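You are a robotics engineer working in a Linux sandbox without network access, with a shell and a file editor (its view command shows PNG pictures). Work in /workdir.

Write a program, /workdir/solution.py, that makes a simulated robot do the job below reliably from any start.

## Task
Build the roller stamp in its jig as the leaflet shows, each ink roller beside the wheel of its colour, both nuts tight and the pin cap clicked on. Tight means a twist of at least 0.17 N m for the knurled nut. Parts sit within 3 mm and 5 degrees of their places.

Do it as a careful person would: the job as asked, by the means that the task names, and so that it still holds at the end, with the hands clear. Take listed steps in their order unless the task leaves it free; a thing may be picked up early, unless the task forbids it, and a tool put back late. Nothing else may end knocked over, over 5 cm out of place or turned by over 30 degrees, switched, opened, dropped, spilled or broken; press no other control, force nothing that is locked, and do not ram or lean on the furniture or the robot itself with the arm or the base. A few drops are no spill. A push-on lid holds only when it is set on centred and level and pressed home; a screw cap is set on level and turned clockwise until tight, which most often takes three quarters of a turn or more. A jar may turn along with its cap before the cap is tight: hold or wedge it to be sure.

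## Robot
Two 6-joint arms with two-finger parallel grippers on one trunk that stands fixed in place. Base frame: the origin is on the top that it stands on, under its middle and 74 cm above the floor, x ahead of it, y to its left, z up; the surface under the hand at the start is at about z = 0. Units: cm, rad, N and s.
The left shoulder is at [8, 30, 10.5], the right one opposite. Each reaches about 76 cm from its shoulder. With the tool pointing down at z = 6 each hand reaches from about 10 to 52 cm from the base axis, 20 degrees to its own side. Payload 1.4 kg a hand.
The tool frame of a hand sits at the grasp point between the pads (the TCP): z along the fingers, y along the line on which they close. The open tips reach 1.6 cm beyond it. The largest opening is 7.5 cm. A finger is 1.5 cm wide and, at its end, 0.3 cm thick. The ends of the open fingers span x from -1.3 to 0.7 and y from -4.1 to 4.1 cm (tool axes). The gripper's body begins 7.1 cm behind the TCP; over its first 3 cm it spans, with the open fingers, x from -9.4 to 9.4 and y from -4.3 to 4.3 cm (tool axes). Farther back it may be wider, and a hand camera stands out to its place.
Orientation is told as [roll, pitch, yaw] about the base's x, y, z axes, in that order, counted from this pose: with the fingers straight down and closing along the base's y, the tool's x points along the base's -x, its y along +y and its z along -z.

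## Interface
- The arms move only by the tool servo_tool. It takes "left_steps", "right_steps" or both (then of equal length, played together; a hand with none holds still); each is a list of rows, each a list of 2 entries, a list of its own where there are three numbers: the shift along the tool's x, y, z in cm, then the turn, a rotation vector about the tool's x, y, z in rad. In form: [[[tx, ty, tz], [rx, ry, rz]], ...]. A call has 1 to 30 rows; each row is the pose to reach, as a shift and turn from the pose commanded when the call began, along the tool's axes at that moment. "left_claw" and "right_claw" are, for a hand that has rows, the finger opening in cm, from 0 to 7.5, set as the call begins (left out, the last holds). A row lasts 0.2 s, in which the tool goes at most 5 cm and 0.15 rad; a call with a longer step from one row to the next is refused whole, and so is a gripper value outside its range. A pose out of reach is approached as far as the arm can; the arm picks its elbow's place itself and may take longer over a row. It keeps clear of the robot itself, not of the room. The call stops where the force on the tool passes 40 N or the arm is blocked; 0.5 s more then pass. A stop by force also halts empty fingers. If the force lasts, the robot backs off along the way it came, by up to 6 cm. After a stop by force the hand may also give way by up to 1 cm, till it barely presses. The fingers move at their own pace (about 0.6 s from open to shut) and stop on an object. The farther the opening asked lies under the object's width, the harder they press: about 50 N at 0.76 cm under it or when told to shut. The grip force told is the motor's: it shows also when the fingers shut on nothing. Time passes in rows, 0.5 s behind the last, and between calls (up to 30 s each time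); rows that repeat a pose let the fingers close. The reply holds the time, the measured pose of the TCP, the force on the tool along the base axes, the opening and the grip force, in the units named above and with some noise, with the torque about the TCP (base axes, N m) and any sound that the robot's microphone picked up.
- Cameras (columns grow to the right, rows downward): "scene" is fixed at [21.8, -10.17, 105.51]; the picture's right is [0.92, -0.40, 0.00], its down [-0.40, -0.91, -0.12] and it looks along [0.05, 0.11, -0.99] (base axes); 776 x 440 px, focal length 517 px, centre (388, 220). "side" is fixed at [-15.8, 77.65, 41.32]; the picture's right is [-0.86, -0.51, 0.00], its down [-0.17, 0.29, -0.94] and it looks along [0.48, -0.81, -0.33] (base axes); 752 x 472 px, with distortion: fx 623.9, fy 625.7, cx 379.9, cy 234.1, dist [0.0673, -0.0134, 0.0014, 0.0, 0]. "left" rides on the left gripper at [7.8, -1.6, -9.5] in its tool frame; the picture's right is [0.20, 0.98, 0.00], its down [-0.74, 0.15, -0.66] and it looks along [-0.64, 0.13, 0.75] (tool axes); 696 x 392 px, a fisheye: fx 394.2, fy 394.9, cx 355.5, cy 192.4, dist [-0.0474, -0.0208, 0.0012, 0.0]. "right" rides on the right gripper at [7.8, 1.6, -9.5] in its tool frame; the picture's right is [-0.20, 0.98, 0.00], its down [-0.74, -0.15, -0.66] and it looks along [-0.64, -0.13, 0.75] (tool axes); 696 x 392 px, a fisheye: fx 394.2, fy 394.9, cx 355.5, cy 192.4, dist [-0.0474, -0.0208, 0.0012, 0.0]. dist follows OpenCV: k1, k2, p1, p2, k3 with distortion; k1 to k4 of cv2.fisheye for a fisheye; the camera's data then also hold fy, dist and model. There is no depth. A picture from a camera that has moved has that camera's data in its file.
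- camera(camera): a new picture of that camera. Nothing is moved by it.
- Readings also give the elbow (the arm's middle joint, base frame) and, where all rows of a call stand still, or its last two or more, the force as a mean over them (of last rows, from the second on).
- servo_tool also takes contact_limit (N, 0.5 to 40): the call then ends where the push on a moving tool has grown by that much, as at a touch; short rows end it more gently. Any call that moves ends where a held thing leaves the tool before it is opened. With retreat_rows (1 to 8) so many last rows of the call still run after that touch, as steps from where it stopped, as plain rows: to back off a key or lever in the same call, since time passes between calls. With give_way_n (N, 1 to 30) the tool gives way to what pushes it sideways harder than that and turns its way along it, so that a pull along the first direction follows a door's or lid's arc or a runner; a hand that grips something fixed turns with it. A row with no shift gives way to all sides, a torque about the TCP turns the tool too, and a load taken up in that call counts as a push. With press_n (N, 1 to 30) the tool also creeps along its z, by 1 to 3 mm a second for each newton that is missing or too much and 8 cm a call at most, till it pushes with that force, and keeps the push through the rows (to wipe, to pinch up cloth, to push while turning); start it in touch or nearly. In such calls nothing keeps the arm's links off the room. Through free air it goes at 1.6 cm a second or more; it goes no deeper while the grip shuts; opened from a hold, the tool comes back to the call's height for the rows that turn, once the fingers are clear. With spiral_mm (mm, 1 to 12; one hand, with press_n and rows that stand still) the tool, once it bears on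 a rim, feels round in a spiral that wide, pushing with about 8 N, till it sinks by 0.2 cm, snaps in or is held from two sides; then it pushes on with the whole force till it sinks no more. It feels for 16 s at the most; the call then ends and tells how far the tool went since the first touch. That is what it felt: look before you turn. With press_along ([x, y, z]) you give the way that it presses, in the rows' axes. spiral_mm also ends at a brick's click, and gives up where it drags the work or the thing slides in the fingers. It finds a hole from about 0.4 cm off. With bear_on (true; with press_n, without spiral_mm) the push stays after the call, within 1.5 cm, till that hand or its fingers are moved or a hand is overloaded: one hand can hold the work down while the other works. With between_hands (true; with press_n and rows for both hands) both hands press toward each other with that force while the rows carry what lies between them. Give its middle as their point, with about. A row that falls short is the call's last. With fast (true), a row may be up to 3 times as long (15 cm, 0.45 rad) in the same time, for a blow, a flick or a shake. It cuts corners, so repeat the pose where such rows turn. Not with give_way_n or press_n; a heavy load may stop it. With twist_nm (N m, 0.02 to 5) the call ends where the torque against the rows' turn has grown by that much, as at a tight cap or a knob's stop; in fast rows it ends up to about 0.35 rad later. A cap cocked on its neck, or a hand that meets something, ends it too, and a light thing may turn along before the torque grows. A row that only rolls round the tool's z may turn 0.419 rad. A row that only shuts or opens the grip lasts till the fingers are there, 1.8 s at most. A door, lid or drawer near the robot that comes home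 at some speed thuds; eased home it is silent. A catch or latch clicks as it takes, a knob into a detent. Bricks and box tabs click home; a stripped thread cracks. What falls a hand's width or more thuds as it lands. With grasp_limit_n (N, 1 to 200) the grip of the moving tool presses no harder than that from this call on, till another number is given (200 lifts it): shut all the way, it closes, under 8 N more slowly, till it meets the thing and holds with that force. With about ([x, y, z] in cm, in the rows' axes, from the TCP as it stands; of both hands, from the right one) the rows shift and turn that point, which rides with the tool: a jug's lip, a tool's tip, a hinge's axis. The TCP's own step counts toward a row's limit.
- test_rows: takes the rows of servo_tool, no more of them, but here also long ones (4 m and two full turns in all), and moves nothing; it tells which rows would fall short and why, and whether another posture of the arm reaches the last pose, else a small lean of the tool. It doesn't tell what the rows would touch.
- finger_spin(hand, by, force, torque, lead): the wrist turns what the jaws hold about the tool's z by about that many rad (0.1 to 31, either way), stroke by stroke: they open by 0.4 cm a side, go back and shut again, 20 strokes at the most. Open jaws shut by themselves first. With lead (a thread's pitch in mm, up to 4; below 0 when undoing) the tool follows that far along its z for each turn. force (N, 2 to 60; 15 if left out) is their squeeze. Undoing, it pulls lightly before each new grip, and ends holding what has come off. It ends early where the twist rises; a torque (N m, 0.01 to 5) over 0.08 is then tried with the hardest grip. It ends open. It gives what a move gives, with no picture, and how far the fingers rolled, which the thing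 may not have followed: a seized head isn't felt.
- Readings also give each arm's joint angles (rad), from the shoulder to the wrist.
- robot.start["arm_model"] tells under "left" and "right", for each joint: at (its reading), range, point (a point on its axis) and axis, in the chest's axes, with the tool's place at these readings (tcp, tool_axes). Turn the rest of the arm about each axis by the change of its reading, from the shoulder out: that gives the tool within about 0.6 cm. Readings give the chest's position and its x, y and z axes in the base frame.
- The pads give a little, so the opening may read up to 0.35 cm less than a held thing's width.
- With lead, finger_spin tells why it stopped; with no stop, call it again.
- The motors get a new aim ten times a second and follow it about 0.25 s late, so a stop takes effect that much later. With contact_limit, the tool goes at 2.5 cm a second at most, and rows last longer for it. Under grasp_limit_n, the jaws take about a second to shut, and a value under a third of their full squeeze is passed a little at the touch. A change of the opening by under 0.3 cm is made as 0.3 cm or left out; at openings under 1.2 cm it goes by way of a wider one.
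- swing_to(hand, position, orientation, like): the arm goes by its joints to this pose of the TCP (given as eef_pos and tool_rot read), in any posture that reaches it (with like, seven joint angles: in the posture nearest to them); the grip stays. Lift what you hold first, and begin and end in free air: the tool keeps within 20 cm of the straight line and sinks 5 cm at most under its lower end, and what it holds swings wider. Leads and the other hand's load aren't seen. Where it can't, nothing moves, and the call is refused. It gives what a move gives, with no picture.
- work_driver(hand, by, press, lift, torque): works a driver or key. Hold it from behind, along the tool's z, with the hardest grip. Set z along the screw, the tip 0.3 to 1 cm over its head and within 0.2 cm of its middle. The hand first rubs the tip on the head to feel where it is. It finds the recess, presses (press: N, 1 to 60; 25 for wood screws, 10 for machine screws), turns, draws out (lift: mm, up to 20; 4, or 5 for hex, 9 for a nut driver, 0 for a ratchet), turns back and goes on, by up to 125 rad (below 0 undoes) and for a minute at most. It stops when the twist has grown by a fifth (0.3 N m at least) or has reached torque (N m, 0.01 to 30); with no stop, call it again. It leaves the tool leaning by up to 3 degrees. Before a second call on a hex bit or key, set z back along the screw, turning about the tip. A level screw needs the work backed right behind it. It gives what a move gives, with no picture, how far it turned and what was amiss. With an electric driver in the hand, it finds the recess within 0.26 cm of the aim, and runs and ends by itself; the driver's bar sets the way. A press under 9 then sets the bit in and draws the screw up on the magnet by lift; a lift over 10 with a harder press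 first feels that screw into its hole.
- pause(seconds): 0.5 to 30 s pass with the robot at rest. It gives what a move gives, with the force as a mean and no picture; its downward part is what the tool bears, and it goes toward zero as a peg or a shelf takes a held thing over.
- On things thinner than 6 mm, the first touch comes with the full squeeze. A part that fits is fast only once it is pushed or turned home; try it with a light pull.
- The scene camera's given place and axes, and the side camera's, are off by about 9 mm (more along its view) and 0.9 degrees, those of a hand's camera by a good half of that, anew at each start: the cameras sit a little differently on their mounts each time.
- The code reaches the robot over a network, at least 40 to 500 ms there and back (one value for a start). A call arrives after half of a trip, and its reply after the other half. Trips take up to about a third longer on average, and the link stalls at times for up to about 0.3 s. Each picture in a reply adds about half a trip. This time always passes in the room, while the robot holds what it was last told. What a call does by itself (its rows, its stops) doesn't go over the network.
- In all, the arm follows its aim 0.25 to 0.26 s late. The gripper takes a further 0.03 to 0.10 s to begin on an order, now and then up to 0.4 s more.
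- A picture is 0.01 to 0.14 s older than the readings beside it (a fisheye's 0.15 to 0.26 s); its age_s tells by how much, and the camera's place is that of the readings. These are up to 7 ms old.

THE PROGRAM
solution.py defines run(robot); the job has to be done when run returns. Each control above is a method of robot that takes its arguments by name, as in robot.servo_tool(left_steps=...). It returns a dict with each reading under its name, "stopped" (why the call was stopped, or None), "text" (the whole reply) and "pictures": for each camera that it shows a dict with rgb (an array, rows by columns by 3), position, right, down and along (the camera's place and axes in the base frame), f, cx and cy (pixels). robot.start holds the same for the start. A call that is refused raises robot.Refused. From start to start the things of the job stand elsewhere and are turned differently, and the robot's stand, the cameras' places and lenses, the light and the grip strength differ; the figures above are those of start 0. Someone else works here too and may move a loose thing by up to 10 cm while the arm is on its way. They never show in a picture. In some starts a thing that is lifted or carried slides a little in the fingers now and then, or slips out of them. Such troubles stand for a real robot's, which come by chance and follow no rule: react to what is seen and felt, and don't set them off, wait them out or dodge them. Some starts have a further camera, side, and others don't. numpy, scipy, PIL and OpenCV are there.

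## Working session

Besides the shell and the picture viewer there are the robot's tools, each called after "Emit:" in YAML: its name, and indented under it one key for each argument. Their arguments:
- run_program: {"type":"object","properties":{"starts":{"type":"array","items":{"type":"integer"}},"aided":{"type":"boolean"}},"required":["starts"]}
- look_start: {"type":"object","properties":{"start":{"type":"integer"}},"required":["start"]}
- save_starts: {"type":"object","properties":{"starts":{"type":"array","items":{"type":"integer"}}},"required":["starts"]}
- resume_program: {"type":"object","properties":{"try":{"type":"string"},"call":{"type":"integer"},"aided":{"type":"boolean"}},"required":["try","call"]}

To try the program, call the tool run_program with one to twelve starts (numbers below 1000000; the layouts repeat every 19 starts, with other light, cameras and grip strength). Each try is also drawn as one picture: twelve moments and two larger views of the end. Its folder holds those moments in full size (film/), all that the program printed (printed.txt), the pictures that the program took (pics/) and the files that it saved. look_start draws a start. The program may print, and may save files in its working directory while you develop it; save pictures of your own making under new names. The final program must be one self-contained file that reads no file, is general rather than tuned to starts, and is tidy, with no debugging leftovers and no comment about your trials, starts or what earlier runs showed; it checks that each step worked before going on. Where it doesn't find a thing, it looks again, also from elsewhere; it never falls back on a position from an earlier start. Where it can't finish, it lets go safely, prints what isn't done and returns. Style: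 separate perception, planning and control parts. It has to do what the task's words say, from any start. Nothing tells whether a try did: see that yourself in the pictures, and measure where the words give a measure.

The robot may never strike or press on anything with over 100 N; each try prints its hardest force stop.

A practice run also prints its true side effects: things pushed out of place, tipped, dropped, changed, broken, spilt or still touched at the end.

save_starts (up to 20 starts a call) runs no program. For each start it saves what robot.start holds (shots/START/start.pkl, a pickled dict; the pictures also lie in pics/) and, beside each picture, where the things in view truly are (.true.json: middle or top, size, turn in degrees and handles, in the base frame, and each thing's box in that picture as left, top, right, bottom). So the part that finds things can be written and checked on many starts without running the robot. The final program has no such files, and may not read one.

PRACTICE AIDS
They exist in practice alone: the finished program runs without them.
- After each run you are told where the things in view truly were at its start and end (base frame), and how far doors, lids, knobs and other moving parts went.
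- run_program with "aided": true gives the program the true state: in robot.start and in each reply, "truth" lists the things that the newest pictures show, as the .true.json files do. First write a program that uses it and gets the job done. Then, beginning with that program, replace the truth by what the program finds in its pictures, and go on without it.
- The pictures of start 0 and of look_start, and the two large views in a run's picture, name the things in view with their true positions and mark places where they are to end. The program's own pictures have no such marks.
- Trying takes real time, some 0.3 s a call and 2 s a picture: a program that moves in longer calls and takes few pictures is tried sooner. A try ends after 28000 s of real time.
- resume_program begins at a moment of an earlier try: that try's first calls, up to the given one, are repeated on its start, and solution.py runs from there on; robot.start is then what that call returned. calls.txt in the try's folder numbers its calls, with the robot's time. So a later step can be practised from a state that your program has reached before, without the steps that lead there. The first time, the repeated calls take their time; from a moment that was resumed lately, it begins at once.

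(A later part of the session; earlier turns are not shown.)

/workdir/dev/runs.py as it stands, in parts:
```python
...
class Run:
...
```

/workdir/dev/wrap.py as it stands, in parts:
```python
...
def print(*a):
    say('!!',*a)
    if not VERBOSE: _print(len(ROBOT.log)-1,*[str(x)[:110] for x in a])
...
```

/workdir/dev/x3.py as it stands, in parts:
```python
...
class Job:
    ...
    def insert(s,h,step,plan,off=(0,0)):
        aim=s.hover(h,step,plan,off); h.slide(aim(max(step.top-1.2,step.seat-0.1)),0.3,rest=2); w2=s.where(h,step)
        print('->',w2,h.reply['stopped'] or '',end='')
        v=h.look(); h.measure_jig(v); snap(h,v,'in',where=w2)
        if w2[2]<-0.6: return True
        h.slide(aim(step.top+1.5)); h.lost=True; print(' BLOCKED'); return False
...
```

```bash
cd /workdir; for s in 43 56 38; do echo "--- $s"; awk '/== 16/,/== 17/' runs/039_start$s/lines.txt | cut -c1-200 | head -40; done
```

```text
--- 43
 503   924 == 16 mounting the side plate
 506   930 take side plate left tilt 0.20 yaw -1.57 [43.48  6.94] score 1.00 cost 1.34
 509   937     near nut(42.6,-4.4)94
 509   937     part 0.89/232 x2 0 
 512   940     part 0.81/231 x2 0 
 515   945     slide take err [0.16 0.06 0.13] z 2.63
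 520   952 STOP stopped in row 6 (left hand): the held thing left the tool; the commanded pose is now the measured one
 520   952 !! mounting the side plate: stopped in row 6 (left hand): the held thing left the tool; the commanded pose is now the measured one
 524   960 == 16 mounting the side plate
 525   960 take side plate right tilt 0.45 yaw 1.57 [43.77  6.71] score 1.00 cost 2.19
 528   968     near
 528   968     part 0.95/204 x2 1 
 531   972     part 0.98/237 x2 3 
 534   976     slide take err [ 0.   -0.01  0.08] z 2.62
 538   983 STOP stopped in row 5 (right hand): the held thing left the tool; the commanded pose is now the measured one
 538   983 !! mounting the side plate: stopped in row 5 (right hand): the held thing left the tool; the commanded pose is now the measured one
 542   991 == 16 mounting the side plate
 543   991 take side plate left tilt 0.60 yaw -1.57 [44.09  6.65] score 1.00 cost 5.41
 547  1003     near
 547  1003     part 0.83/172 x2 0 
 550  1006     part 0.89/143 x2 1 
 553  1010     slide take err [ 0.03 -0.01  0.02] z 2.53
 557  1016     slide take err [0.02 0.09 0.11] z 5.62
 558  1016     load 0.43/208 x2 0 LOW
 558  1016     load 0.42/208 x2 0 LOW
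 558  1016     held shift [-0.05 -0.01  0.01] turn [-0.    0.01 -0.  ] w 3.08
 561  1021     load 0.49/270 x2 0 LOW
 561  1021     load 0.48/272 x2 0 LOW
 561  1021     held shift [ 0.04 -0.01 -0.07] turn [-0.  0. -0.] w 3.08
 561  1021     jig 0.88/153 x2 1 
 567  1029     hover [0.03 0.03 0.43] beside (0, 0, 0) release 0.00
 568  1031     slide thread err [-0.05 -0.05  0.11] z 12.47
 569  1033     slide mount err [ 0.02 -0.01  0.09] z 12.30
 571  1035     slide mount err [ 0.11 -0.09  0.41] z 14.23
 572  1035     jig 0.72/307 x2 2 
 572  1035     height -0.00
 573  1037     presence 0.68
 573  1037 == 17 mounting the nut
--- 56
 485   903 == 16 mounting the side plate
 489   914 NEW pin cap [38.77 26.75] 0.81
 489   914 take side plate left tilt 0.00 yaw -1.57 [43.78 36.84] score 0.93 cost 0.69
 492   924     near nut(48.0,23.3)94 pin cap(38.2,33.1)73 pin cap(38.4,36.9)70 pin cap(38.3,38.8)63
 492   924     part 0.94/242 x2 1 
 495   928     part 0.94/275 x2 3 
 498   932     slide take err [0.07 0.05 0.08] z 2.46
 502   939 STOP stopped in row 6 (left hand): the held thing left the tool; the commanded pose is now the measured one
 502   939 !! mounting the side plate: stopped in row 6 (left hand): the held thing left the tool; the commanded pose is now the measured one
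 507   950 == 16 mounting the side plate
 508   950 take side plate left tilt 0.00 yaw 1.57 [44.41 36.91] score 0.95 cost 1.03
 511   957     near pin cap(42.2,39.5)64
 511   957     part 0.95/242 x2 1 
 514   960     part 0.93/272 x2 0 
 517   965     slide take err [0.06 0.09 0.11] z 2.49
 521   971     slide take err [0.34 0.08 0.38] z 5.76
 522   971     load 0.94/210 x2 4 
 522   971     held shift [ 0.05  0.02 -0.01] turn [0.   0.   0.01] w 3.07
 525   977     load 0.92/210 x2 0 
 525   977     held shift [ 0.04 -0.   -0.01] turn [ 0. -0.  0.] w 3.07
 525   977     jig 0.97/101 x2 2 
 527   980     hover [-0.01  0.03  0.41] beside (0, 0, 0) release 0.00
 528   982     slide thread err [-0.04 -0.01  0.13] z 12.70
 529   983     slide mount err [-0.06 -0.04 -0.02] z 12.39
 531   986     slide mount err [0.18 0.08 0.01] z 13.82
 532   986     jig 0.79/384 x2 12 
 532   986     height -0.01
 533   987     presence 0.55
 533   987 == 17 mounting the nut
--- 38
 494   957 == 16 mounting the side plate
 497   964 take side plate left tilt 0.20 yaw -1.57 [43.39  6.51] score 1.00 cost 1.31
 499   972     land take err [-0.36  0.1  -0.49]
 500   972     near nut(45.3,-10.0)95 nut(41.2,-5.1)89
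 500   972     part 0.90/239 x2 0 
 503   975     part 0.76/276 x2 0 
 506   980     slide take err [-0.03 -0.05  0.05] z 2.54
 510   988 STOP stopped in row 6 (left hand): the held thing left the tool; the commanded pose is now the measured one
 510   988 !! mounting the side plate: stopped in row 6 (left hand): the held thing left the tool; the commanded pose is now the measured one
 514   996 == 16 mounting the side plate
 515   996 take side plate right tilt 0.45 yaw 1.57 [43.63  6.23] score 1.00 cost 2.15
 518  1004     near
 518  1004     part 0.94/194 x2 0 
 521  1008     part 0.95/226 x2 0 
 524  1014     slide take err [ 0.02  0.04 -0.01] z 2.52
 528  1020     slide take err [-0.07 -0.23 -0.23] z 5.31
 529  1020     load 0.76/233 x2 2 
 529  1020     held shift [ 0.22  0.   -0.01] turn [0. 0. 0.] w 3.04
 530  1024 heard thud
 530  1024 STOP stopped in row 8 (right hand): the held thing left the tool; the commanded pose is now the measured one
 530  1024     land hover err [3.67 1.17 1.59]
 530  1024 !! mounting the side plate: stopped in row 8 (right hand): the held thing left the tool; the commanded pose is now the measured one
 533  1031 == 16 mounting the side plate
 536  1038     jig 0.86/598 x2 1 
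 536  1038     presence -0.18
 539  1045 take side plate left tilt 0.20 yaw -1.57 [43.75  5.36] score 0.96 cost 25.36
 543  1062     near nut(45.4,-10.0)94 nut(41.9,-5.2)87 pin cap(38.1,6.1)65 pin cap(44.9,3.4)63
 543  1062     part 0.64/214 x2 0 LOW
 546  1066     part 0.52/257 x2 0 LOW
 549  1071     slide take err [-0.07 -0.02  0.01] z 2.50
 553  1076     slide take err [ 0.13 -0.21  0.42] z 5.91
 554  1076     load 0.43/229 x2 2 LOW
 554  1076     load 0.53/219 x2 3 LOW
 554  1076     held shift [0.47 0.   0.07] turn [ 0.   -0.05  0.02] w 3.04
 557  1084     load 0.58/216 x2 1 LOW
 557  1084     load 0.58/216 x2 0 LOW
 557  1084     held shift [-0.17 -0.01  0.02] turn [ 0. -0. -0.] w 3.04
 557  1084     jig 0.96/164 x2 0 
 563  1092     hover [0.1  0.05 0.33] beside (0, 0, 0) release 0.00
 564  1095     slide thread err [-0.03  0.07  0.62] z 13.32
```

```bash
cd /workdir; head -12 runs/039_start51/lines.txt | cut -c1-250; cat src/45_table.py; cat dev/show.py
```

```text
   0     0 == 0 finding the jig
   8    27     mount 0.93/302 x2 4 
   8    27     jig 0.68/700 x2 4 
  11    32     mount 0.90/301 x2 0 
  11    32     jig 0.77/865 x2 3 
  11    32     jig 0.76/870 x2 0 
  11    32     jig 0.66/870 x2 0 
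  14    41     mount 0.86/303 x2 0 
  14    41     jig 0.85/706 x2 1 
  17    48     mount 0.85/300 x2 0 
  17    48     jig 0.67/735 x2 1 
  22    61     mount 0.80/283 x2 4 
class Table:
    """What is known to stand where: the jig with the steps built so far, the leaflet, the loose parts."""

    def __init__(self, calibration):
        self.calibration = calibration
        self.parked = {side: arm_solids(calibration.nominal[side], PARKED) for side in SIDES}
        self.leaflet = self.bars = None
        self.loose, self.built, self.doubted, self.tried = [], [], [], []
        self.taken = 0

    def stamp(self, without=None):
        """The frame and what is built on it, in its own axes."""
        return FRAME + [solid for step in self.built if step is not without
                        for solid in moved(step.shape.mounted, pose((0, step.y, step.seat)))]

    def fixtures(self):
        placed = ((LEAFLET, self.leaflet), (BARS, self.bars))
        return STAND + [solid for solids, frame in placed if frame is not None for solid in moved(solids, frame)]

    def neighbours(self):
        return moved(NEIGHBOURS, pose(self.calibration.jig()[:3, 3]))

    def hulls(self, without=()):
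        """Hulls of the sightings that are sure, and of the best others as far as such parts are left."""
        left, hulls = Counter(step.shape for step in STEPS[self.taken:]), []
        left.subtract(part.shape for part in without)
        for part in sorted(self.loose, key=self.credit, reverse=True):
            if all(part is not other for other in without) and (left[part.shape] > 0 or self.credit(part) > 0.9):
                hulls.append(part.shape.hull.moved(part.pose))
                left[part.shape] -= 1
        return hulls

    def structures(self):
        """All but the loose parts, as it looks."""
        return (moved(BOARD, self.calibration.jig(), False) + moved(self.stamp(), self.calibration.frame(), False)
                + self.fixtures())

    def obstacles(self, side=None, without=()):
        """What one hand, or both, have to keep clear of."""
        built = [step.shape.hull.moved(pose((0, step.y, step.seat))) for step in self.built]
        arms = [solid for other in SIDES if other != side for solid in self.parked[other]]
        return (moved(BOARD + FRAME + built, self.calibration.frame()) + self.fixtures() + self.neighbours()
                + self.hulls(without) + GUARDS + arms)

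    def parts(self, shape):
        return [part for part in self.loose if part.shape is shape]

    def needed(self):
        return list(dict.fromkeys(step.shape for step in STEPS[len(self.built):]))

    def lacks(self, shapes):
        """Whether one of these shapes is still needed and not surely known to lie about."""
        return any(all(self.credit(part) < 0.7 for part in self.parts(shape)) for shape in shapes if shape in self.needed())

    def credit(self, part):
        """A sighting's score, less for each time that a closer look there came to nothing."""
        return part.score - 0.15 * sum(other.shape is part.shape and apart(other.pose, part.pose) < 2 for other in self.doubted)

    def replace(self, part, *others):
        self.loose = [other for other in self.loose if other is not part] + list(others)

    def survey(self, view, robot_solids):
        """Takes in the loose parts that a picture shows and returns them; those that it lacks lose credit."""
        self.taken = len(self.built)
        shapes, around = self.needed(), self.structures() + robot_solids
        seen = self.survey_plate(view, around) if PLATE in shapes else []
        around = self.structures() + robot_solids
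        plates = [solid for part in seen or self.parts(PLATE) for solid in moved(PLATE.solids, part.pose)]
        seen += [part._replace(score=part.score - 0.15 * (not stands_free(part, self.neighbours())))
                 for part in find_round_parts(view, [shape for shape in shapes if shape is not PLATE], around + plates)]
        before = [[part for part in self.parts(new.shape) if rivals(part, new)] for new in seen]
        seen = [new._replace(score=max([new.score] + [0.98 * part.score for part in same])) for new, same in zip(seen, before)]
        earlier = [part._replace(score=part.score * (0.6 if is_gone(view, part, around) else 0.98)) for part in self.loose
                   if part.shape in shapes and not any(part is other for same in before for other in same)]
        self.loose = [part for part in distinct(seen + earlier) if part.score > 0.35]
        return [part for part in self.loose if any(part is new for new in seen)]

    def survey_plate(self, view, around):
        """The side plate if it shows: on its bars where it's first seen, and on the table anywhere else."""
        seen = find_plate(view, around)[:1]
        if seen and self.bars is None:
            self.bars = flat_pose(*seen[0].pose[:2, 3], heading(seen[0].pose))
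        return [part._replace(pose=shifted(part.pose, -UP * PLATE_REST * (apart(part.pose, self.bars) > 2.5))) for part in seen]
"""show.py RUN:call,call,... [RUN:...] [-h half]"""
import sys; sys.path.insert(0,'/workdir/dev')
from runs import *; from util import sheet
A=sys.argv[1:]; h=None
if '-h' in A: h=int(A[-1]); A=A[:-2]
ims=[]
for a in A:
    name,calls=a.split(':'); R=Run(name); cs=[]
    for c in calls.split(','):
        cs+=[k for k in R.files if int(c.split('-')[0])<=k<=int(c.split('-')[-1])]
    ims+=[R.drawn(c) if h is None else R.drawn(c,180/h,(350,160,h)) for c in cs]
sheet(ims,'/tmp/a.png',2 if h is None else 4)
```

View /workdir/runs/039_start51/film.png

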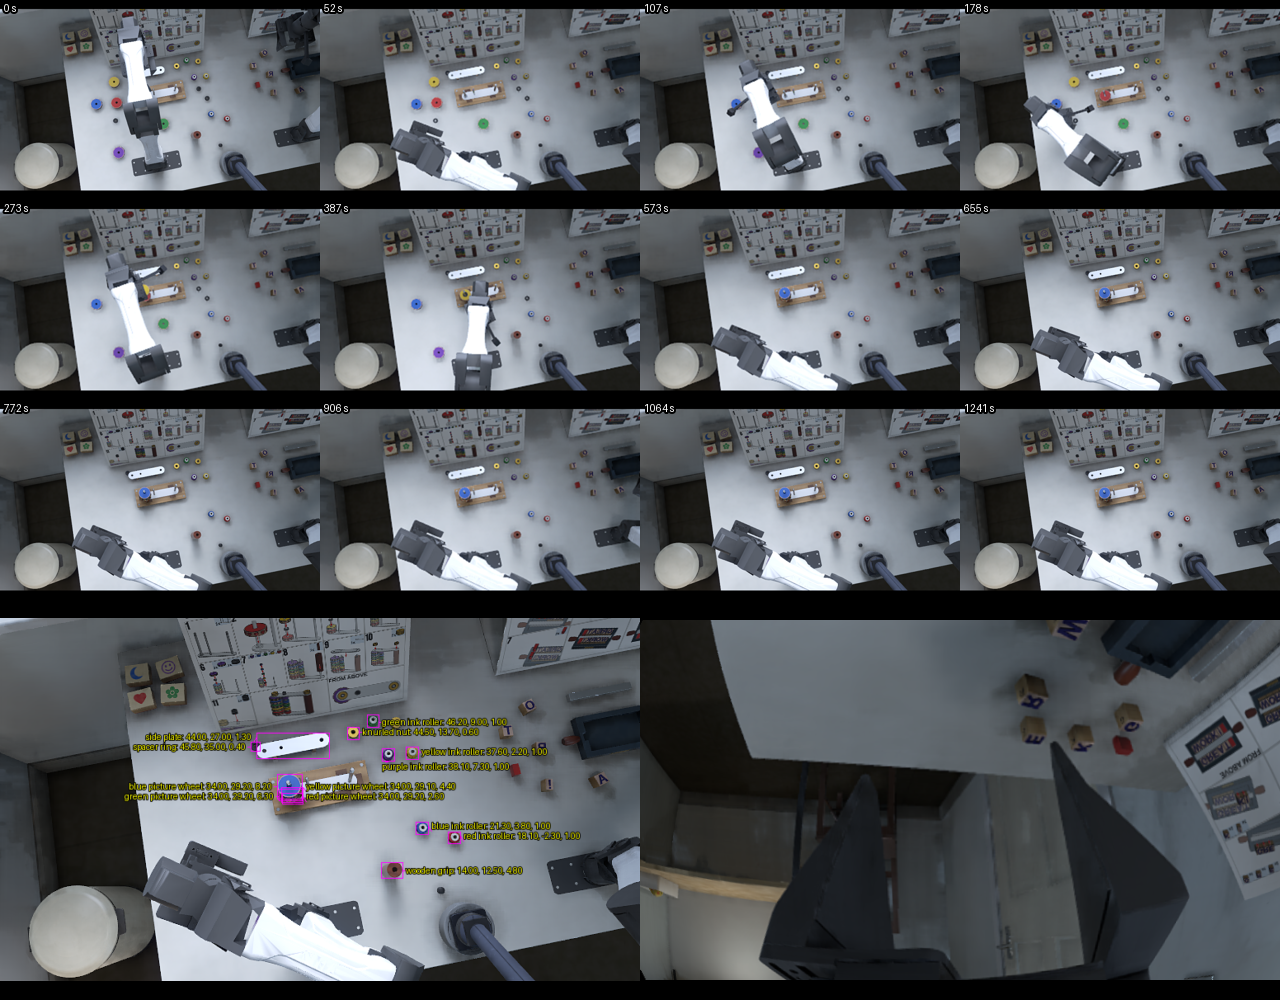

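```bash
cd /workdir; grep -h "spacer" runs/037_start32/lines.txt | cut -c1-200 | head -30; python dev/show.py 039_start51:260,272,281,290; cat dev/zoom.py
```

```text
  59   140 == 2 mounting the spacer
  62   146 take spacer left tilt 0.00 yaw -2.44 [33.   6.8] score 0.92 cost 1.62
  66   170     near green wh(20.4,24.0)95 nut(44.3,4.7)95 spacer(32.5,6.6)93 yellow r(37.2,2.6)93 purple r(37.6,7.8)91
 118   269 == 4 mounting the spacer
 121   276 take spacer left tilt 0.00 yaw -0.35 [25.8  43.85] score 0.92 cost 1.10
 124   288     near green wh(20.5,24.9)95 blue whe(33.7,51.0)93 spacer(25.3,44.2)92
 150   340     near green wh(20.4,24.3)95 yellow r(37.2,2.8)95 spacer(27.9,4.2)94 purple r(37.6,8.0)91 blue rol(21.0,4.1)81
 174   382 == 6 mounting the spacer
 178   392 take spacer left tilt 0.00 yaw 0.87 [28.31  4.14] score 0.92 cost 0.92
 182   408     near nut(44.4,4.6)95 spacer(27.8,3.9)93 purple r(37.6,7.6)93 yellow r(37.2,2.5)92 blue rol(20.9,3.8)89
 212   463     near blue whe(33.7,51.1)94 spacer(44.7,36.3)84
 232   495 == 8 mounting the spacer
 236   505 take spacer left tilt 0.00 yaw 1.05 [45.2 35.6] score 0.84 cost 3.93
 239   514     near spacer(44.9,35.6)83
import sys; sys.path.insert(0,'/workdir/dev')
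from runs import *; from util import sheet
ims=[]
for a in sys.argv[1:]:
    n,c,x,y,h=a.split(':'); R=Run(n); h=int(h); x=int(x); y=max(int(y),h)
    ims.append(R.drawn(int(c),230/h,(x,y,h))[:460,:460])
ims=[np.pad(i,((0,460-i.shape[0]),(0,460-i.shape[1]),(0,0))) for i in ims]
sheet(ims,'/tmp/a.png',3)
```

View /tmp/a.png

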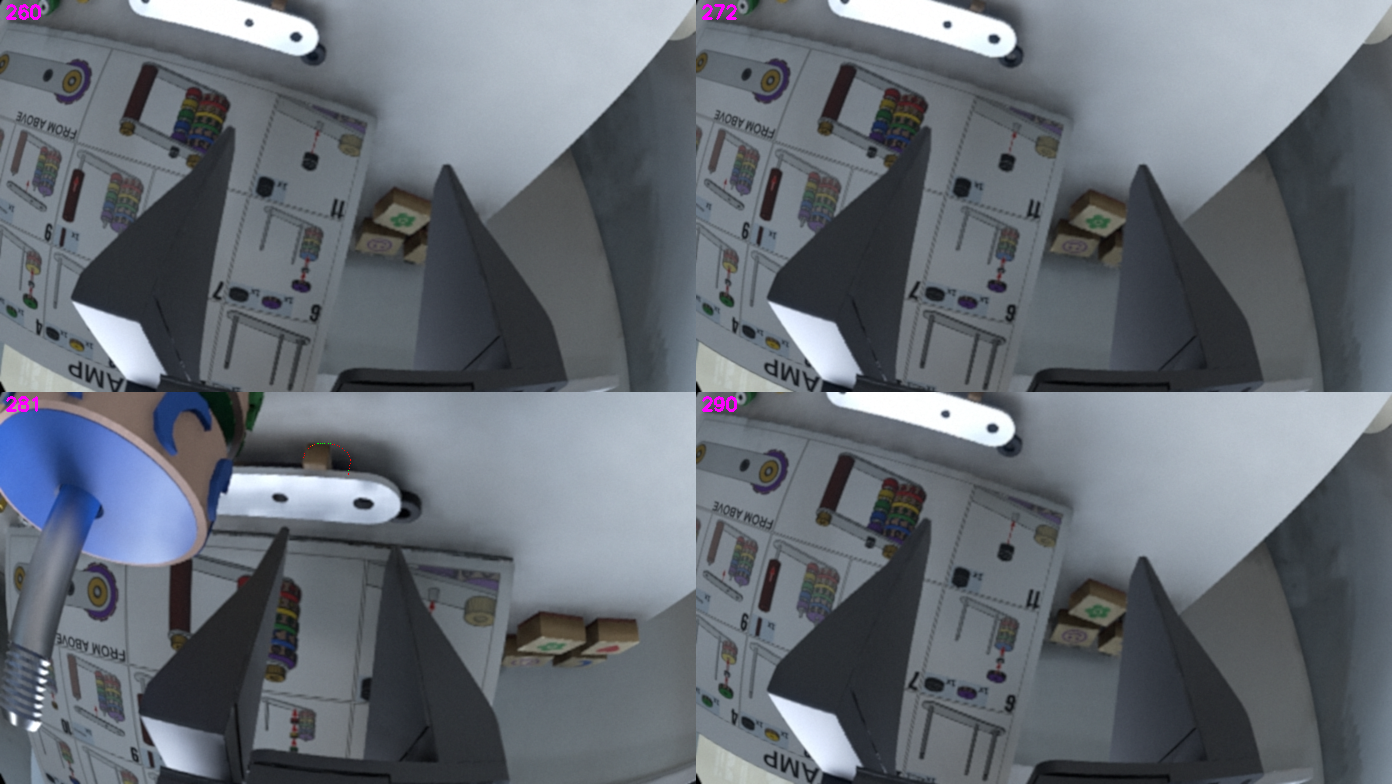

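```bash
cd /workdir; cat src/35_finding.py; cat src/70_job.py
```

```text
# ======================================================================================
# Perception: finding things on the table
# ======================================================================================

Sighting = namedtuple("Sighting", "shape pose score")
TONE_WEIGHTS = np.array([0.5, 1.0, 1.0])


def top_view(view, height, step):
    """The tones as seen from above on the plane at a height, where they show, and each pixel's place."""
    x, y = np.meshgrid(np.arange(-5, 72, step), np.arange(-62, 78, step))
    places = np.stack([x, y, np.full_like(x, height)], -1)
    pixels = view.pixels(places)
    return sample(view.tones, pixels), view.camera.shows(pixels), places


def disc(radius):
    return cv2.getStructuringElement(cv2.MORPH_ELLIPSE, (2 * round(radius) + 1,) * 2)


def peaks(image, least, radius, most):
    """The rows and columns of an image's highest local peaks."""
    found = np.argwhere((image > least) & (image >= cv2.dilate(image, disc(radius))))
    return tuple(found[np.argsort(-image[tuple(found.T)])[:most]].T)


def material_mask(tones, material, step):
    """The pixels of a top view that may show a material."""
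    tones = cv2.GaussianBlur(tones, (0, 0), 0.15 / step)
    if material == "black":
        darkness = cv2.morphologyEx(tones[..., 0], cv2.MORPH_BLACKHAT, np.ones((round(5 / step),) * 2, np.uint8))
        return (darkness > 0.42) & (tones[..., 0] < -0.45) & (np.hypot(tones[..., 1], tones[..., 2]) < 0.25)
    hue = unit(np.array(MATERIALS[material].tones[1:]))
    along, across = tones[..., 1:] @ hue, tones[..., 1:] @ [-hue[1], hue[0]]
    return (along > (0.13 if material == "brown" else 0.2)) & (np.abs(across) < 0.04 + 0.22 * along)


def window(view, solids):
    """A grid of pixels over some solids and a margin round them, and their size in pixels."""
    corners = view.pixels(np.vstack([solid.corners for solid in solids]))
    low, high = corners.min(0), corners.max(0)
    size = (high - low).min()
    return np.stack(np.meshgrid(*np.linspace(low - 0.2 * size - 1, high + 0.2 * size + 1, 26).T), -1), size


def expected_tones(view, solids, pixels):
    """The tones that solids in the base frame would give to a grid of pixels (nan where they could
    be anything), as bright as they show within their range; and which solid each pixel shows."""
    hit, _ = nearest_solid(moved(solids, inverse(view.pose)), view.camera.rays(pixels.reshape(-1, 2)))
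    hit, light = hit.reshape(pixels.shape[:2]), sample(view.tones[..., 0], pixels)
    tones = np.zeros((*hit.shape, 3))
    for k in np.unique(hit[hit >= 0]):
        tone, spread, _ = MATERIALS.get(solids[k].material, Material([np.nan] * 3))
        tones[hit == k] = np.clip(light[hit == k].mean(), tone[0] - spread, tone[0] + spread), *tone[1:]
    return tones, hit


def resemblance(view, solids, around, slack):
    """How well the picture correlates with these solids on their surroundings (1 at best), and
    at which shift in pixels; `slack` is the largest shift tried, as a share of their size."""
    pixels, size = window(view, solids)
    expected, hit = expected_tones(view, [*solids, *around], pixels)
    known = np.isfinite(expected[..., 0]) & view.camera.shows(pixels)
    if (known & (hit >= 0) & (hit < len(solids))).sum() < 30:
        return 0.0, np.zeros(2)
    expected, cell = np.nan_to_num(expected, nan=-0.5), (pixels[1, 1] - pixels[0, 0])[::-1]
    expected = np.dstack([ndimage.gaussian_filter(expected[..., k], blur / cell + 0.3)
                          for k, blur in enumerate((0.5, 1.1, 1.1))])
    shifts = np.array(list(product(np.linspace(-1, 1, 7), repeat=2))) * slack * size
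    a, b = expected[known], sample(view.tones, pixels[known] + shifts[:, None])
    a, b = ((tones - tones.mean(-2, keepdims=True)) * TONE_WEIGHTS for tones in (a, b))
    scores = np.sum(a * b, axis=(1, 2)) / np.sqrt(np.sum(a * a) * np.sum(b * b, axis=(1, 2)) + 1e-9)
    return float(scores.max() * known.mean() ** 0.3), shifts[scores.argmax()]


def presence(view, solids, around):
    """How much better the picture fits with these solids than without (-1 to 1); None if they wouldn't show."""
    pixels, _ = window(view, solids)
    (there, hit), (gone, _) = (expected_tones(view, things, pixels) for things in ([*solids, *around], around))
    telling = (hit >= 0) & (hit < len(solids)) & np.isfinite(there + gone).all(-1) & view.camera.shows(pixels)
    if telling.sum() < 35:
        return None
    seen = sample(view.tones, pixels)[telling]
    near, far = (np.linalg.norm((tones[telling] - seen) * TONE_WEIGHTS, axis=1).mean() for tones in (there, gone))
    return (far - near) / (far + near)


def in_sight(view, points, around):
    """Whether points within the robot's reach show in the picture, from above and past the solids around."""
    local = apply(inverse(view.pose), points)
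    _, depth = nearest_solid(moved(around, inverse(view.pose)), unit(local))
    near = (np.hypot(points[:, 0] - 6, np.abs(points[:, 1]) - 30) < 62) & (unit(points - view.pose[:3, 3])[:, 2] < -0.42)
    return near & view.camera.shows(view.camera.project(local)) & (depth > np.linalg.norm(local, axis=1))


def sight(view, shape, middle, around):
    """The best match for an upright round part whose middle is near a point."""
    for slack in (0.27, 0.08):
        score, shift = resemblance(view, moved(shape.solids, flat_pose(*middle[:2])), around, slack)
        middle = view.ground(view.pixels(middle) + shift, middle[2])
        if score < 0.45:
            break
    return Sighting(shape, flat_pose(*middle[:2]), score)


def find_round_parts(view, shapes, around, step=0.2):
    """Upright round parts that the picture seems to show; `around` are solids known to be there.
    Patches of a part's material are tried in turn, first those that stand most alone."""
    tops = {height: top_view(view, height, step) for height in (0.9, 4.5, 7.5)}
    sightings = []
    for shape in shapes:
        patch = np.mean([material_mask(tones, shape.material, step) & shown
                         for height, (tones, shown, _) in tops.items() if height < max(shape.height, 1)], axis=0)
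        inner = disc(shape.radius / step)
        outer = disc((len(inner) - 1) / 2 + 5) & ~np.pad(inner, 5)
        core, ring = (cv2.GaussianBlur(cv2.filter2D(patch, -1, kernel / kernel.sum()), (0, 0), 0.3 / step) for kernel in (inner, outer))
        found = peaks(core - ring, 0.13, shape.radius / step, 300)
        places = tops[0.9][2][found][np.argsort((3 * ring - core)[found])] * [1, 1, 0] + UP * shape.height / 2
        sightings += [sight(view, shape, middle, around) for middle in places[in_sight(view, places, around)][:25]]
    return distinct([part for part in sightings if part.score > 0.62 and stands_free(part, around)])


def is_gone(view, part, around):
    """Whether a part's place is in sight and shows nothing like it."""
    place, height = part.pose[:3, 3], part.shape.height
    return (in_sight(view, place + [UP * height], around)[0]
            and (part.shape is PLATE or sight(view, part.shape, place + UP * height / 2, around).score < 0.55))


def stands_free(part, around):
    points = part.pose[:3, 3] + np.outer([0.3, PLATE_REST], UP)
    return all(solid.distance(points).min() > max(part.shape.radius - 0.6, 0.5) for solid in around)


def rivals(one, other):
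    """Whether two sightings are too near each other to be two things."""
    if one.shape is other.shape:
        return apart(one.pose, other.pose) < max(1.7 * one.shape.radius, 0.55 * one.shape.height)
    return apart(one.pose, other.pose) < max(one.shape.radius, other.shape.radius)


def distinct(sightings):
    """The best of each group of sightings that claim the same place."""
    kept = []
    for new in sorted(sightings, key=lambda sighting: -sighting.score):
        if not any(rivals(new, old) for old in kept):
            kept.append(new)
    return kept


def find_jig(view, step=0.3):
    """The pose of the jig's wooden board, but for half a turn; None if it doesn't show."""
    tones, shown, places = top_view(view, 1.0, step)
    wood = np.float32(material_mask(tones, "wood", step) & shown)
    evidence = (shown & (tones[..., 0] > -0.85)) * (2 * wood - 1)
    grid = np.stack(np.meshgrid(*[np.arange(-45, 46) * step] * 2, [0.0]), -1)[:, :, 0]
    best = []
    for yaw in np.arange(-np.pi / 2, np.pi / 2, 0.04):
        x, y, _ = np.abs(np.moveaxis(grid @ rot(UP * yaw), -1, 0))
        board, rim = (x < 4.0) & (y < 10.5), (x < 5.5) & (y < 12.0)
        sign = np.where(board, (x > 2.8) | (y > 9.0), -1.0 * rim).astype(np.float32)
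        scores = cv2.filter2D(evidence, -1, sign, borderType=cv2.BORDER_CONSTANT)
        filled = cv2.filter2D(wood, -1, np.maximum(sign, 0), borderType=cv2.BORDER_CONSTANT) / np.maximum(sign, 0).sum()
        scores = np.where(filled > 0.35, scores / np.abs(sign).sum(), 0)
        best.append((scores.max(), *places.reshape(-1, 3)[scores.argmax(), :2], yaw))
    return flat_pose(*max(best)[1:]) if max(best)[0] > 0.4 else None


def find_leaflet(view, jig):
    """The leaflet that stands beyond the jig, from the lines of its print."""
    points, ways = leaflet_lines()
    shifts = np.array(list(product(np.arange(12, 24, 0.3), np.arange(-20, 20, 0.4), [0.0]))) + jig[:3, 3]
    lines, best = view.slants_within(2), []
    for yaw in np.arange(-0.3, 0.3, 0.02):
        turned = apply(flat_pose(0, 0, yaw), np.array([points, points + ways]))
        dx, dy = np.diff(view.pixels(turned + shifts.mean(0)), axis=0)[0].T
        slant = np.round(np.arctan2(dx, -dy) * 8 / np.pi).astype(int) % 8
        column, row = np.clip(view.pixels(turned[0] + shifts[:, None]) + 1.5, 0, view.camera.size + 1).astype(int).T
        scores = lines[slant[:, None], row, column].mean(0)
        best.append((scores.max(), *shifts[scores.argmax(), :2], yaw))
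    return flat_pose(*max(best)[1:])


def find_plate(view, around, step=0.1):
    """The side plate, from the row of its three holes, its outline and its plain face; an empty list if it doesn't show."""
    tones, shown, places = top_view(view, PLATE_REST + PLATE.height, step)
    ring = cv2.circle(np.zeros((21, 21), np.uint8), (10, 10), 9, 1, 1)
    light, colour = cv2.GaussianBlur(tones[..., 0], (0, 0), 1.5), np.hypot(tones[..., 1], tones[..., 2])
    dots = np.where(shown & (cv2.dilate(colour, ring) < 0.3), cv2.erode(light, ring) - light, 0)
    found = peaks(dots, 0.04, 4, 600)
    clear = in_sight(view, places[found] + UP * 0.2, around)
    holes, strength = places[found][clear], dots[found][clear]
    rows = []
    for a, b in np.argwhere(np.abs(np.linalg.norm(holes[:, None] - holes, axis=2) - (AXLE.y - POST.y)) < 0.45):
        misses = np.linalg.norm(holes - holes[a] - (holes[b] - holes[a]) * (AXLE.y - PIN.y) / (AXLE.y - POST.y), axis=1)
        if misses.min() < 0.35:
            (x, y, _), (dx, dy, _) = (holes[a] + holes[b]) / 2, holes[a] - holes[b]
            rows.append((strength[[a, b, misses.argmin()]].min(), x, y, np.arctan2(-dx, dy)))
    sightings = []
    for _, *rough in sorted(rows)[-5:]:
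        def at(x):
            return flat_pose(*(rough + x * [0.15, 0.15, 0.02]), PLATE_REST)

        fit = fit_outline(view, [PLATE.solids], lambda x: [inverse(view.pose) @ at(x)], 3, moved(around, inverse(view.pose)))
        face = view.pixels(apply(at(fit.x), [[(x, y, PLATE.height) for y in np.arange(-5, 1.5, 0.25)] for x in (-0.8, 0, 0.8)]))
        merit = fit.support - sample(view.slants.max(0), face).mean()
        sightings += [Sighting(PLATE, at(fit.x), 0.6 + 0.4 * merit)] if merit > 0.38 and fit.count > 30 else []
    return distinct(sightings)


def find_bare_spots(view, places, radius):
    """Whether the picture shows nothing but table top within a radius of each place."""
    grid = np.array(list(product(np.linspace(-radius, radius, 21), np.linspace(-radius, radius, 21), [0.0])))
    pixels = view.pixels(places[:, None] + grid)
    tones = sample(view.tones, pixels)
    even = np.abs(tones - np.median(tones, axis=1, keepdims=True)).max((1, 2)) < 0.3
    return even & view.camera.shows(pixels).all(1) & (np.abs(np.median(tones, axis=1)).max(1) < 0.6)


def fit_camera(view, solids):
    """The pose of a fixed camera, from solids whose places are known; as told if they don't show."""
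    spread = np.array([1.0, 1.0, 1.5, 0.016, 0.016, 0.016])
    fit = fit_outline(view, [solids], lambda x: [inverse(view.camera.told @ small_pose(x * spread))], 6)
    return view.camera.told @ small_pose(fit.x * spread * (fit.support > 0.6))


def fit_load(view, shape, held, mount, fixed):
    """The pose of a part in the tool's axes, where it was last known at `held` but may have slid or
    swung since, and how well the picture supports that. If too little of it could show, it stays as known."""
    pinch, down = pose((0, 0, TIP[2] - 0.5)), -held[:3, 2]

    def attempt(drop, spread):
        def at(x):
            return pinch @ small_pose(x * spread) @ inverse(pinch) @ shifted(held, down * drop)

        fit = fit_outline(view, [shape.solids], lambda x: [inverse(mount) @ at(x)], 6, fixed)
        return at(fit.x), fit.support * (fit.count >= 15), fit.count

    near = attempt(0.0, [0.15, 0.04, 0.12, 0.008, 0.03, 0.008])
    if near[2] < 15:
        return held, 1.0
    if near[1] > 0.65:
        return near[:2]
    far = [attempt(drop, [0.5, 0.04, 0.5, 0.015, 0.12, 0.015]) for drop in np.arange(0, shape.height - shape.pinch, 1.0)]
    best = max(far, key=lambda result: result[1])
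    return (best if best[1] > near[1] + 0.08 else near)[:2]
# ======================================================================================
# The job
# ======================================================================================

class Job:
    """Goes through the leaflet's steps; after a mishap it withdraws, looks again and tries anew."""

    TRIES = 10

    def __init__(self, robot):
        self.robot = robot
        self.calibration = Calibration(robot.start)
        self.table = Table(self.calibration)
        self.hands = {side: Hand(robot, side, self.table) for side in SIDES}
        self.scene_pose = None
        self.unsure = False

    def use(self, side=None):
        """Parks the other hand, or both."""
        for hand in self.hands.values():
            if hand.side != side:
                hand.park()
        return self.hands.get(side)

    def arm_solids(self):
        return [solid for hand in self.hands.values() for solid in arm_solids(hand.kinematics, hand.joints)]

    def scene_view(self):
        self.use()
        view = View(self.robot.camera(camera="scene")["pictures"]["scene"])
        view.pose = view.pose if self.scene_pose is None else self.scene_pose
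        return view

    def hand_views(self, plan):
        """Each hand with its pictures from the tool poses that plan(hand) gives."""
        for hand in self.hands.values():
            for tool in plan(hand):
                self.use(hand.side).land(tool, 7.5)
                yield hand, hand.look()

    def lookouts(self):
        return self.hand_views(lambda hand: plan_lookouts(hand.kinematics, hand.side, self.table.obstacles(hand.side)))

    def jig_views(self):
        return self.hand_views(lambda hand: plan_jig_views(hand.kinematics, hand.side, self.calibration.jig(),
                                                           self.table.obstacles(hand.side)))

    def get_bearings(self):
        """Finds the jig, and measures the hands and all cameras against it."""
        for hand in self.hands.values():
            hand.fold()
        scene = self.scene_view()
        views = chain([scene], (view for _, view in self.lookouts()))
        rough = next((jig for jig in map(find_jig, views) if jig is not None), None)
        if rough is None:
            raise Mishap("the jig is nowhere to be seen")
        self.calibration.expect_jig(rough)
        self.map_table(scene)
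        measured = 0
        for hand, view in self.jig_views():
            measured += hand.measure_jig(view)
            if measured == 2:
                self.calibration.orient_jig(view, hand.beside_jig(view))
        if measured < 2:
            raise Mishap("the jig can't be measured")
        self.scene_pose = scene.pose = fit_camera(scene, moved(BOARD + FRAME, self.calibration.frame()))
        self.use()
        self.map_table(scene)

    def map_table(self, scene):
        self.table.leaflet, self.table.bars, self.table.loose = find_leaflet(scene, self.calibration.jig()), None, []
        self.table.survey(scene, self.arm_solids())

    def look_for(self, shape):
        """Looks over the table, also with the hands while a part is missing; returns the scene picture.
        The tall grip is always looked for, as it may stand in the arms' way."""
        scene, shapes = self.scene_view(), (shape, GRIP)
        seen = self.table.survey(scene, self.arm_solids())
        if self.table.lacks(shapes):
            for hand, view in self.lookouts():
                self.table.survey(view, hand.own_solids(view))
                if not self.table.lacks(shapes):
                    break
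            self.table.loose = distinct(self.table.loose + seen)
        return scene

    def is_mounted(self, step):
        for hand, view in self.jig_views():
            hand.measure_jig(view)
            verdict = hand.judge(view, step)
            if verdict is not None:
                return verdict
        return None

    def fetch(self, step):
        """The hand that has taken the step's part, in a grasp with which it can mount it."""
        for _ in range(3):
            scene = self.look_for(step.shape)
            pick, way = Planner(self.table, step).choose(plan_spots(self.table, scene, step.shape))
            if pick is None:
                break
            hand = self.use(pick.side)
            hand.take(pick)
            if way is None:
                return hand
            hand.set_down(way)
        raise Mishap(f"no {step.shape.name} can be taken to its rod")

    def mount(self, step):
        if not (self.unsure and self.is_mounted(step)):
            self.unsure = False
            hand = self.fetch(step)
            self.unsure = True
            if not hand.mount(step) and self.is_mounted(step) is False:
                raise Mishap(f"the {step.shape.name} is not in its place")
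        self.unsure = False
        self.table.built.append(step)

    def tighten(self, step):
        side, tilt = Planner(self.table, step).regrasp()
        self.use(side).tighten(step, tilt)

    def click(self, step):
        side, tilt = Planner(self.table, step).regrasp()
        self.use(side).click(step, tilt)

    def tasks(self):
        """What there is to do, each with its name."""
        tasks = [("finding the jig", self.get_bearings)]
        for step in STEPS:
            tasks.append((f"mounting the {step.shape.name}", partial(self.mount, step)))
            if step.shape is NUT:
                tasks.append(("tightening the nut", partial(self.tighten, step)))
        return tasks + [("clicking on the pin cap", partial(self.click, STEPS[-1]))]

    def withdraw(self):
        """Whether both hands got clear and empty."""
        return all([self.attempt(f"withdrawing the {hand.side} hand", hand.withdraw, lambda: True) for hand in self.hands.values()])

    def attempt(self, name, task, recover):
        """Whether a task gets done, with a recovery after each mishap."""
        for _ in range(self.TRIES):
            try:
                task()
                return True
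            except Mishap as mishap:
                print(f"{name}: {mishap}")
                if not recover():
                    break
        return False


def run(robot):
    job = Job(robot)
    tasks = job.tasks()
    while tasks and job.attempt(*tasks[0], job.withdraw):
        del tasks[0]
    job.withdraw()
    print("Not done: " + ", ".join(name for name, _ in tasks) if tasks else "The stamp is built.")
```

```bash
cd /workdir; cat dev/runs.py; python - <<'E'
import sys; sys.path.insert(0,'/workdir/dev')
from runs import *
for name,a,b in (('039_start43',515,523),('039_start43',534,540),('039_start56',498,504),('039_start38',506,512),('039_start38',524,532)):
    R=Run(name); print(name)
    for k in range(a,b+1):
        n,arg,r=R.log[k]
        side='left' if 'left_steps' in arg or arg.get('hand')=='left' else 'right'
        print(k,n,side,arg.get(side+'_claw'),arg.get('grasp_limit_n'),len(arg.get(side+'_steps',[])),r.get('clock'),r.get(side+'_eef_pos'),r.get(side+'_width'),r.get(side+'_grip_force'),r.get(side+'_force'),r.get('heard'),(r.get('stopped') or '')[:50])
E
```

```text
import glob,pickle,cv2,numpy as np,sys,os
class Run:
    def __init__(s,name):
        s.dir=sorted(glob.glob(f'/workdir/runs/{name}*'),key=len)[0]; s.log,s.notes=pickle.load(open(s.dir+'/log.pkl','rb'))
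        files=[x for x in sorted(glob.glob(s.dir+'/pics/*.png'),key=lambda x:int(x.split('/')[-1].split('_')[0])) if '/000_' not in x]
        s.files=dict(zip([i for i,l in enumerate(s.log) if l[0]=='camera'],files))
    def rgb(s,call): return cv2.imread(s.files[call])[:,:,::-1].copy()
    def picture(s,call): p=dict(list(s.log[call][2]['pictures'].values())[0]); p['rgb']=s.rgb(call); return p
    def check(s,call): return [n for n in s.notes if n['tag']=='check' and n['call']<=call][-1]
    def drawn(s,call,scale=1,crop=None):
        im=cv2.resize(s.rgb(call),None,fx=scale,fy=scale,interpolation=cv2.INTER_CUBIC)
        for n in s.notes:
            if n['tag']=='fit' and n['call']==call:
                for p,a,se in zip(n['pixels'].astype(float),n['found'],n['seen']):
                    u=np.round((p+0.5)*scale-0.5).astype(int); im[u[1]:u[1]+1+(scale>2),u[0]:u[0]+1+(scale>2)]=(0,255,0) if se and abs(a)<0.9 else (255,160,0) if se else (255,0,0)
        if crop: x,y,h=crop; im=np.ascontiguousarray(im[int(max(y-h,0)*scale):int((y+h)*scale),int(max(x-h,0)*scale):int((x+h)*scale)])
        cv2.putText(im,str(call),(5,18),0,0.6,(255,0,255),2); return im
039_start43
515 servo_tool left None None 8 945.2 [44.2, 7.14, 2.63] 4.79 0.1 [0.1, -0.1, 2.5] None 
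516 servo_tool left None None 2 946.2 [44.21, 7.13, 2.57] 4.79 0.1 [-0.2, 0.2, 1.7] None 
517 servo_tool left 2.4000000000000004 10 1 948.1 [44.12, 7.2, 2.23] 3.15 7.1 [-0.4, -1.2, 4.1] None 
518 servo_tool left 2.4000000000000004 22 1 948.9 [44.12, 7.2, 2.23] 3.12 19.7 [-0.3, -0.2, 3.8] None 
519 servo_tool left 2.4000000000000004 200 1 949.7 [44.12, 7.2, 2.23] 3.08 50.0 [-0.7, 0.4, 4.5] None 
520 servo_tool left None None 6 952.3 [43.99, 6.92, 5.97] 2.39 0.0 [-0.3, 0.4, 0.6] None stopped in row 6 (left hand): the held thing left 
521 servo_tool left 3.1900000000000004 None 1 953.3 [44.01, 6.95, 5.96] 3.19 0.1 [-0.6, 0.2, -0.3] None 
522 servo_tool left None None 2 954.3 [43.88, 6.93, 5.57] 3.19 0.1 [9.0, -4.4, 0.5] None 
523 servo_tool left None None 21 959.2 [15.14, 44.16, 18.75] 3.19 0.1 [1.6, 1.3, 2.1] None 
039_start43
534 servo_tool right None None 8 976.5 [44.21, 6.63, 3.26] 4.79 0.0 [8.3, 6.7, 1.0] None 
535 servo_tool right 2.4000000000000004 10 1 978.4 [44.15, 6.62, 3.15] 3.12 11.9 [0.6, 0.1, 0.4] None 
536 servo_tool right 2.4000000000000004 22 1 979.7 [44.17, 6.62, 3.17] 3.08 20.0 [0.3, 0.2, 0.0] None 
537 servo_tool right 2.4000000000000004 200 1 981.0 [44.18, 6.62, 3.2] 3.04 50.2 [0.6, 1.0, -0.1] None 
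538 servo_tool right None None 5 983.4 [44.22, 6.7, 6.05] 2.39 0.1 [0.3, 0.5, 0.9] None stopped in row 5 (right hand): the held thing left
539 servo_tool right 3.1900000000000004 None 1 984.3 [44.21, 6.71, 6.05] 3.19 0.0 [1.5, -0.1, 0.5] None 
540 servo_tool right None None 2 985.3 [43.87, 6.76, 5.83] 3.19 0.1 [6.7, 4.7, 0.6] None 
039_start56
498 servo_tool left None None 8 932.5 [43.93, 37.47, 2.38] 4.83 0.1 [0.5, -0.8, 1.8] None 
499 servo_tool left 2.4000000000000004 10 1 934.3 [43.89, 37.52, 2.26] 3.15 7.6 [0.7, -1.5, 4.1] None 
500 servo_tool left 2.4000000000000004 22 1 935.6 [43.89, 37.52, 2.26] 3.13 17.4 [-0.2, -1.9, 4.3] None 
501 servo_tool left 2.4000000000000004 200 1 936.4 [43.89, 37.52, 2.26] 3.07 57.4 [1.6, -0.4, 4.5] None 
502 servo_tool left None None 6 938.6 [44.27, 37.25, 5.64] 2.37 0.1 [-0.9, -0.2, -0.1] None stopped in row 6 (left hand): the held thing left 
503 servo_tool left 3.17 None 1 939.6 [44.28, 37.23, 5.64] 3.17 0.1 [0.2, 0.5, -0.9] None 
504 servo_tool left None None 2 940.6 [43.74, 37.09, 5.14] 3.17 0.1 [0.0, 0.4, 1.4] None 
039_start38
506 servo_tool left None None 7 980.4 [43.59, 7.14, 2.49] 4.8 0.1 [1.6, 0.3, 3.3] None 
507 servo_tool left 2.4000000000000004 10 1 982.5 [43.55, 7.08, 2.37] 3.16 7.3 [2.1, 0.2, 6.0] None 
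508 servo_tool left 2.4000000000000004 22 1 983.9 [43.54, 7.08, 2.36] 3.12 18.6 [-2.9, 3.2, 3.7] None 
509 servo_tool left 2.4000000000000004 200 1 985.2 [43.54, 7.08, 2.36] 3.08 47.8 [-1.6, 2.9, 3.5] None 
510 servo_tool left None None 6 987.9 [43.94, 7.16, 6.15] 2.42 0.1 [0.2, -0.5, -0.6] None stopped in row 6 (left hand): the held thing left 
511 servo_tool left 3.2199999999999998 None 1 989.0 [43.93, 7.13, 6.14] 3.24 0.1 [-1.8, 0.1, -0.7] None 
512 servo_tool left None None 2 990.1 [43.83, 7.43, 5.26] 3.24 0.1 [-8.0, 3.8, -2.6] None 
039_start38
524 servo_tool right None None 8 1013.9 [43.99, 6.46, 3.23] 4.84 0.1 [8.1, 7.0, 1.3] None 
525 servo_tool right 2.4000000000000004 10 1 1015.9 [44.01, 6.44, 3.23] 3.08 13.5 [6.0, 4.5, -0.2] None 
526 servo_tool right 2.4000000000000004 22 1 1016.8 [44.01, 6.43, 3.24] 3.08 19.3 [5.0, 4.1, -0.6] None 
527 servo_tool right 2.4000000000000004 200 1 1018.2 [44.02, 6.43, 3.25] 3.04 48.4 [7.1, 5.1, 0.2] None 
528 servo_tool right None None 5 1019.9 [43.8, 6.14, 5.88] 3.04 48.4 [-9.0, -6.7, -3.1] None 
529 camera right None None 0 None None None None None None 
530 servo_tool right None None 9 1023.6 [36.88, 4.33, 17.37] 2.38 0.1 [-0.5, -0.4, -0.4] thud stopped in row 8 (right hand): the held thing left
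531 servo_tool right 3.1799999999999997 None 1 1024.7 [36.91, 4.31, 17.37] 3.2 0.1 [-0.9, -1.2, -1.0] None 
532 servo_tool right None None 25 1030.5 [16.17, -43.87, 19.22] 3.2 0.0 [2.0, 0.0, 3.3] None 
```

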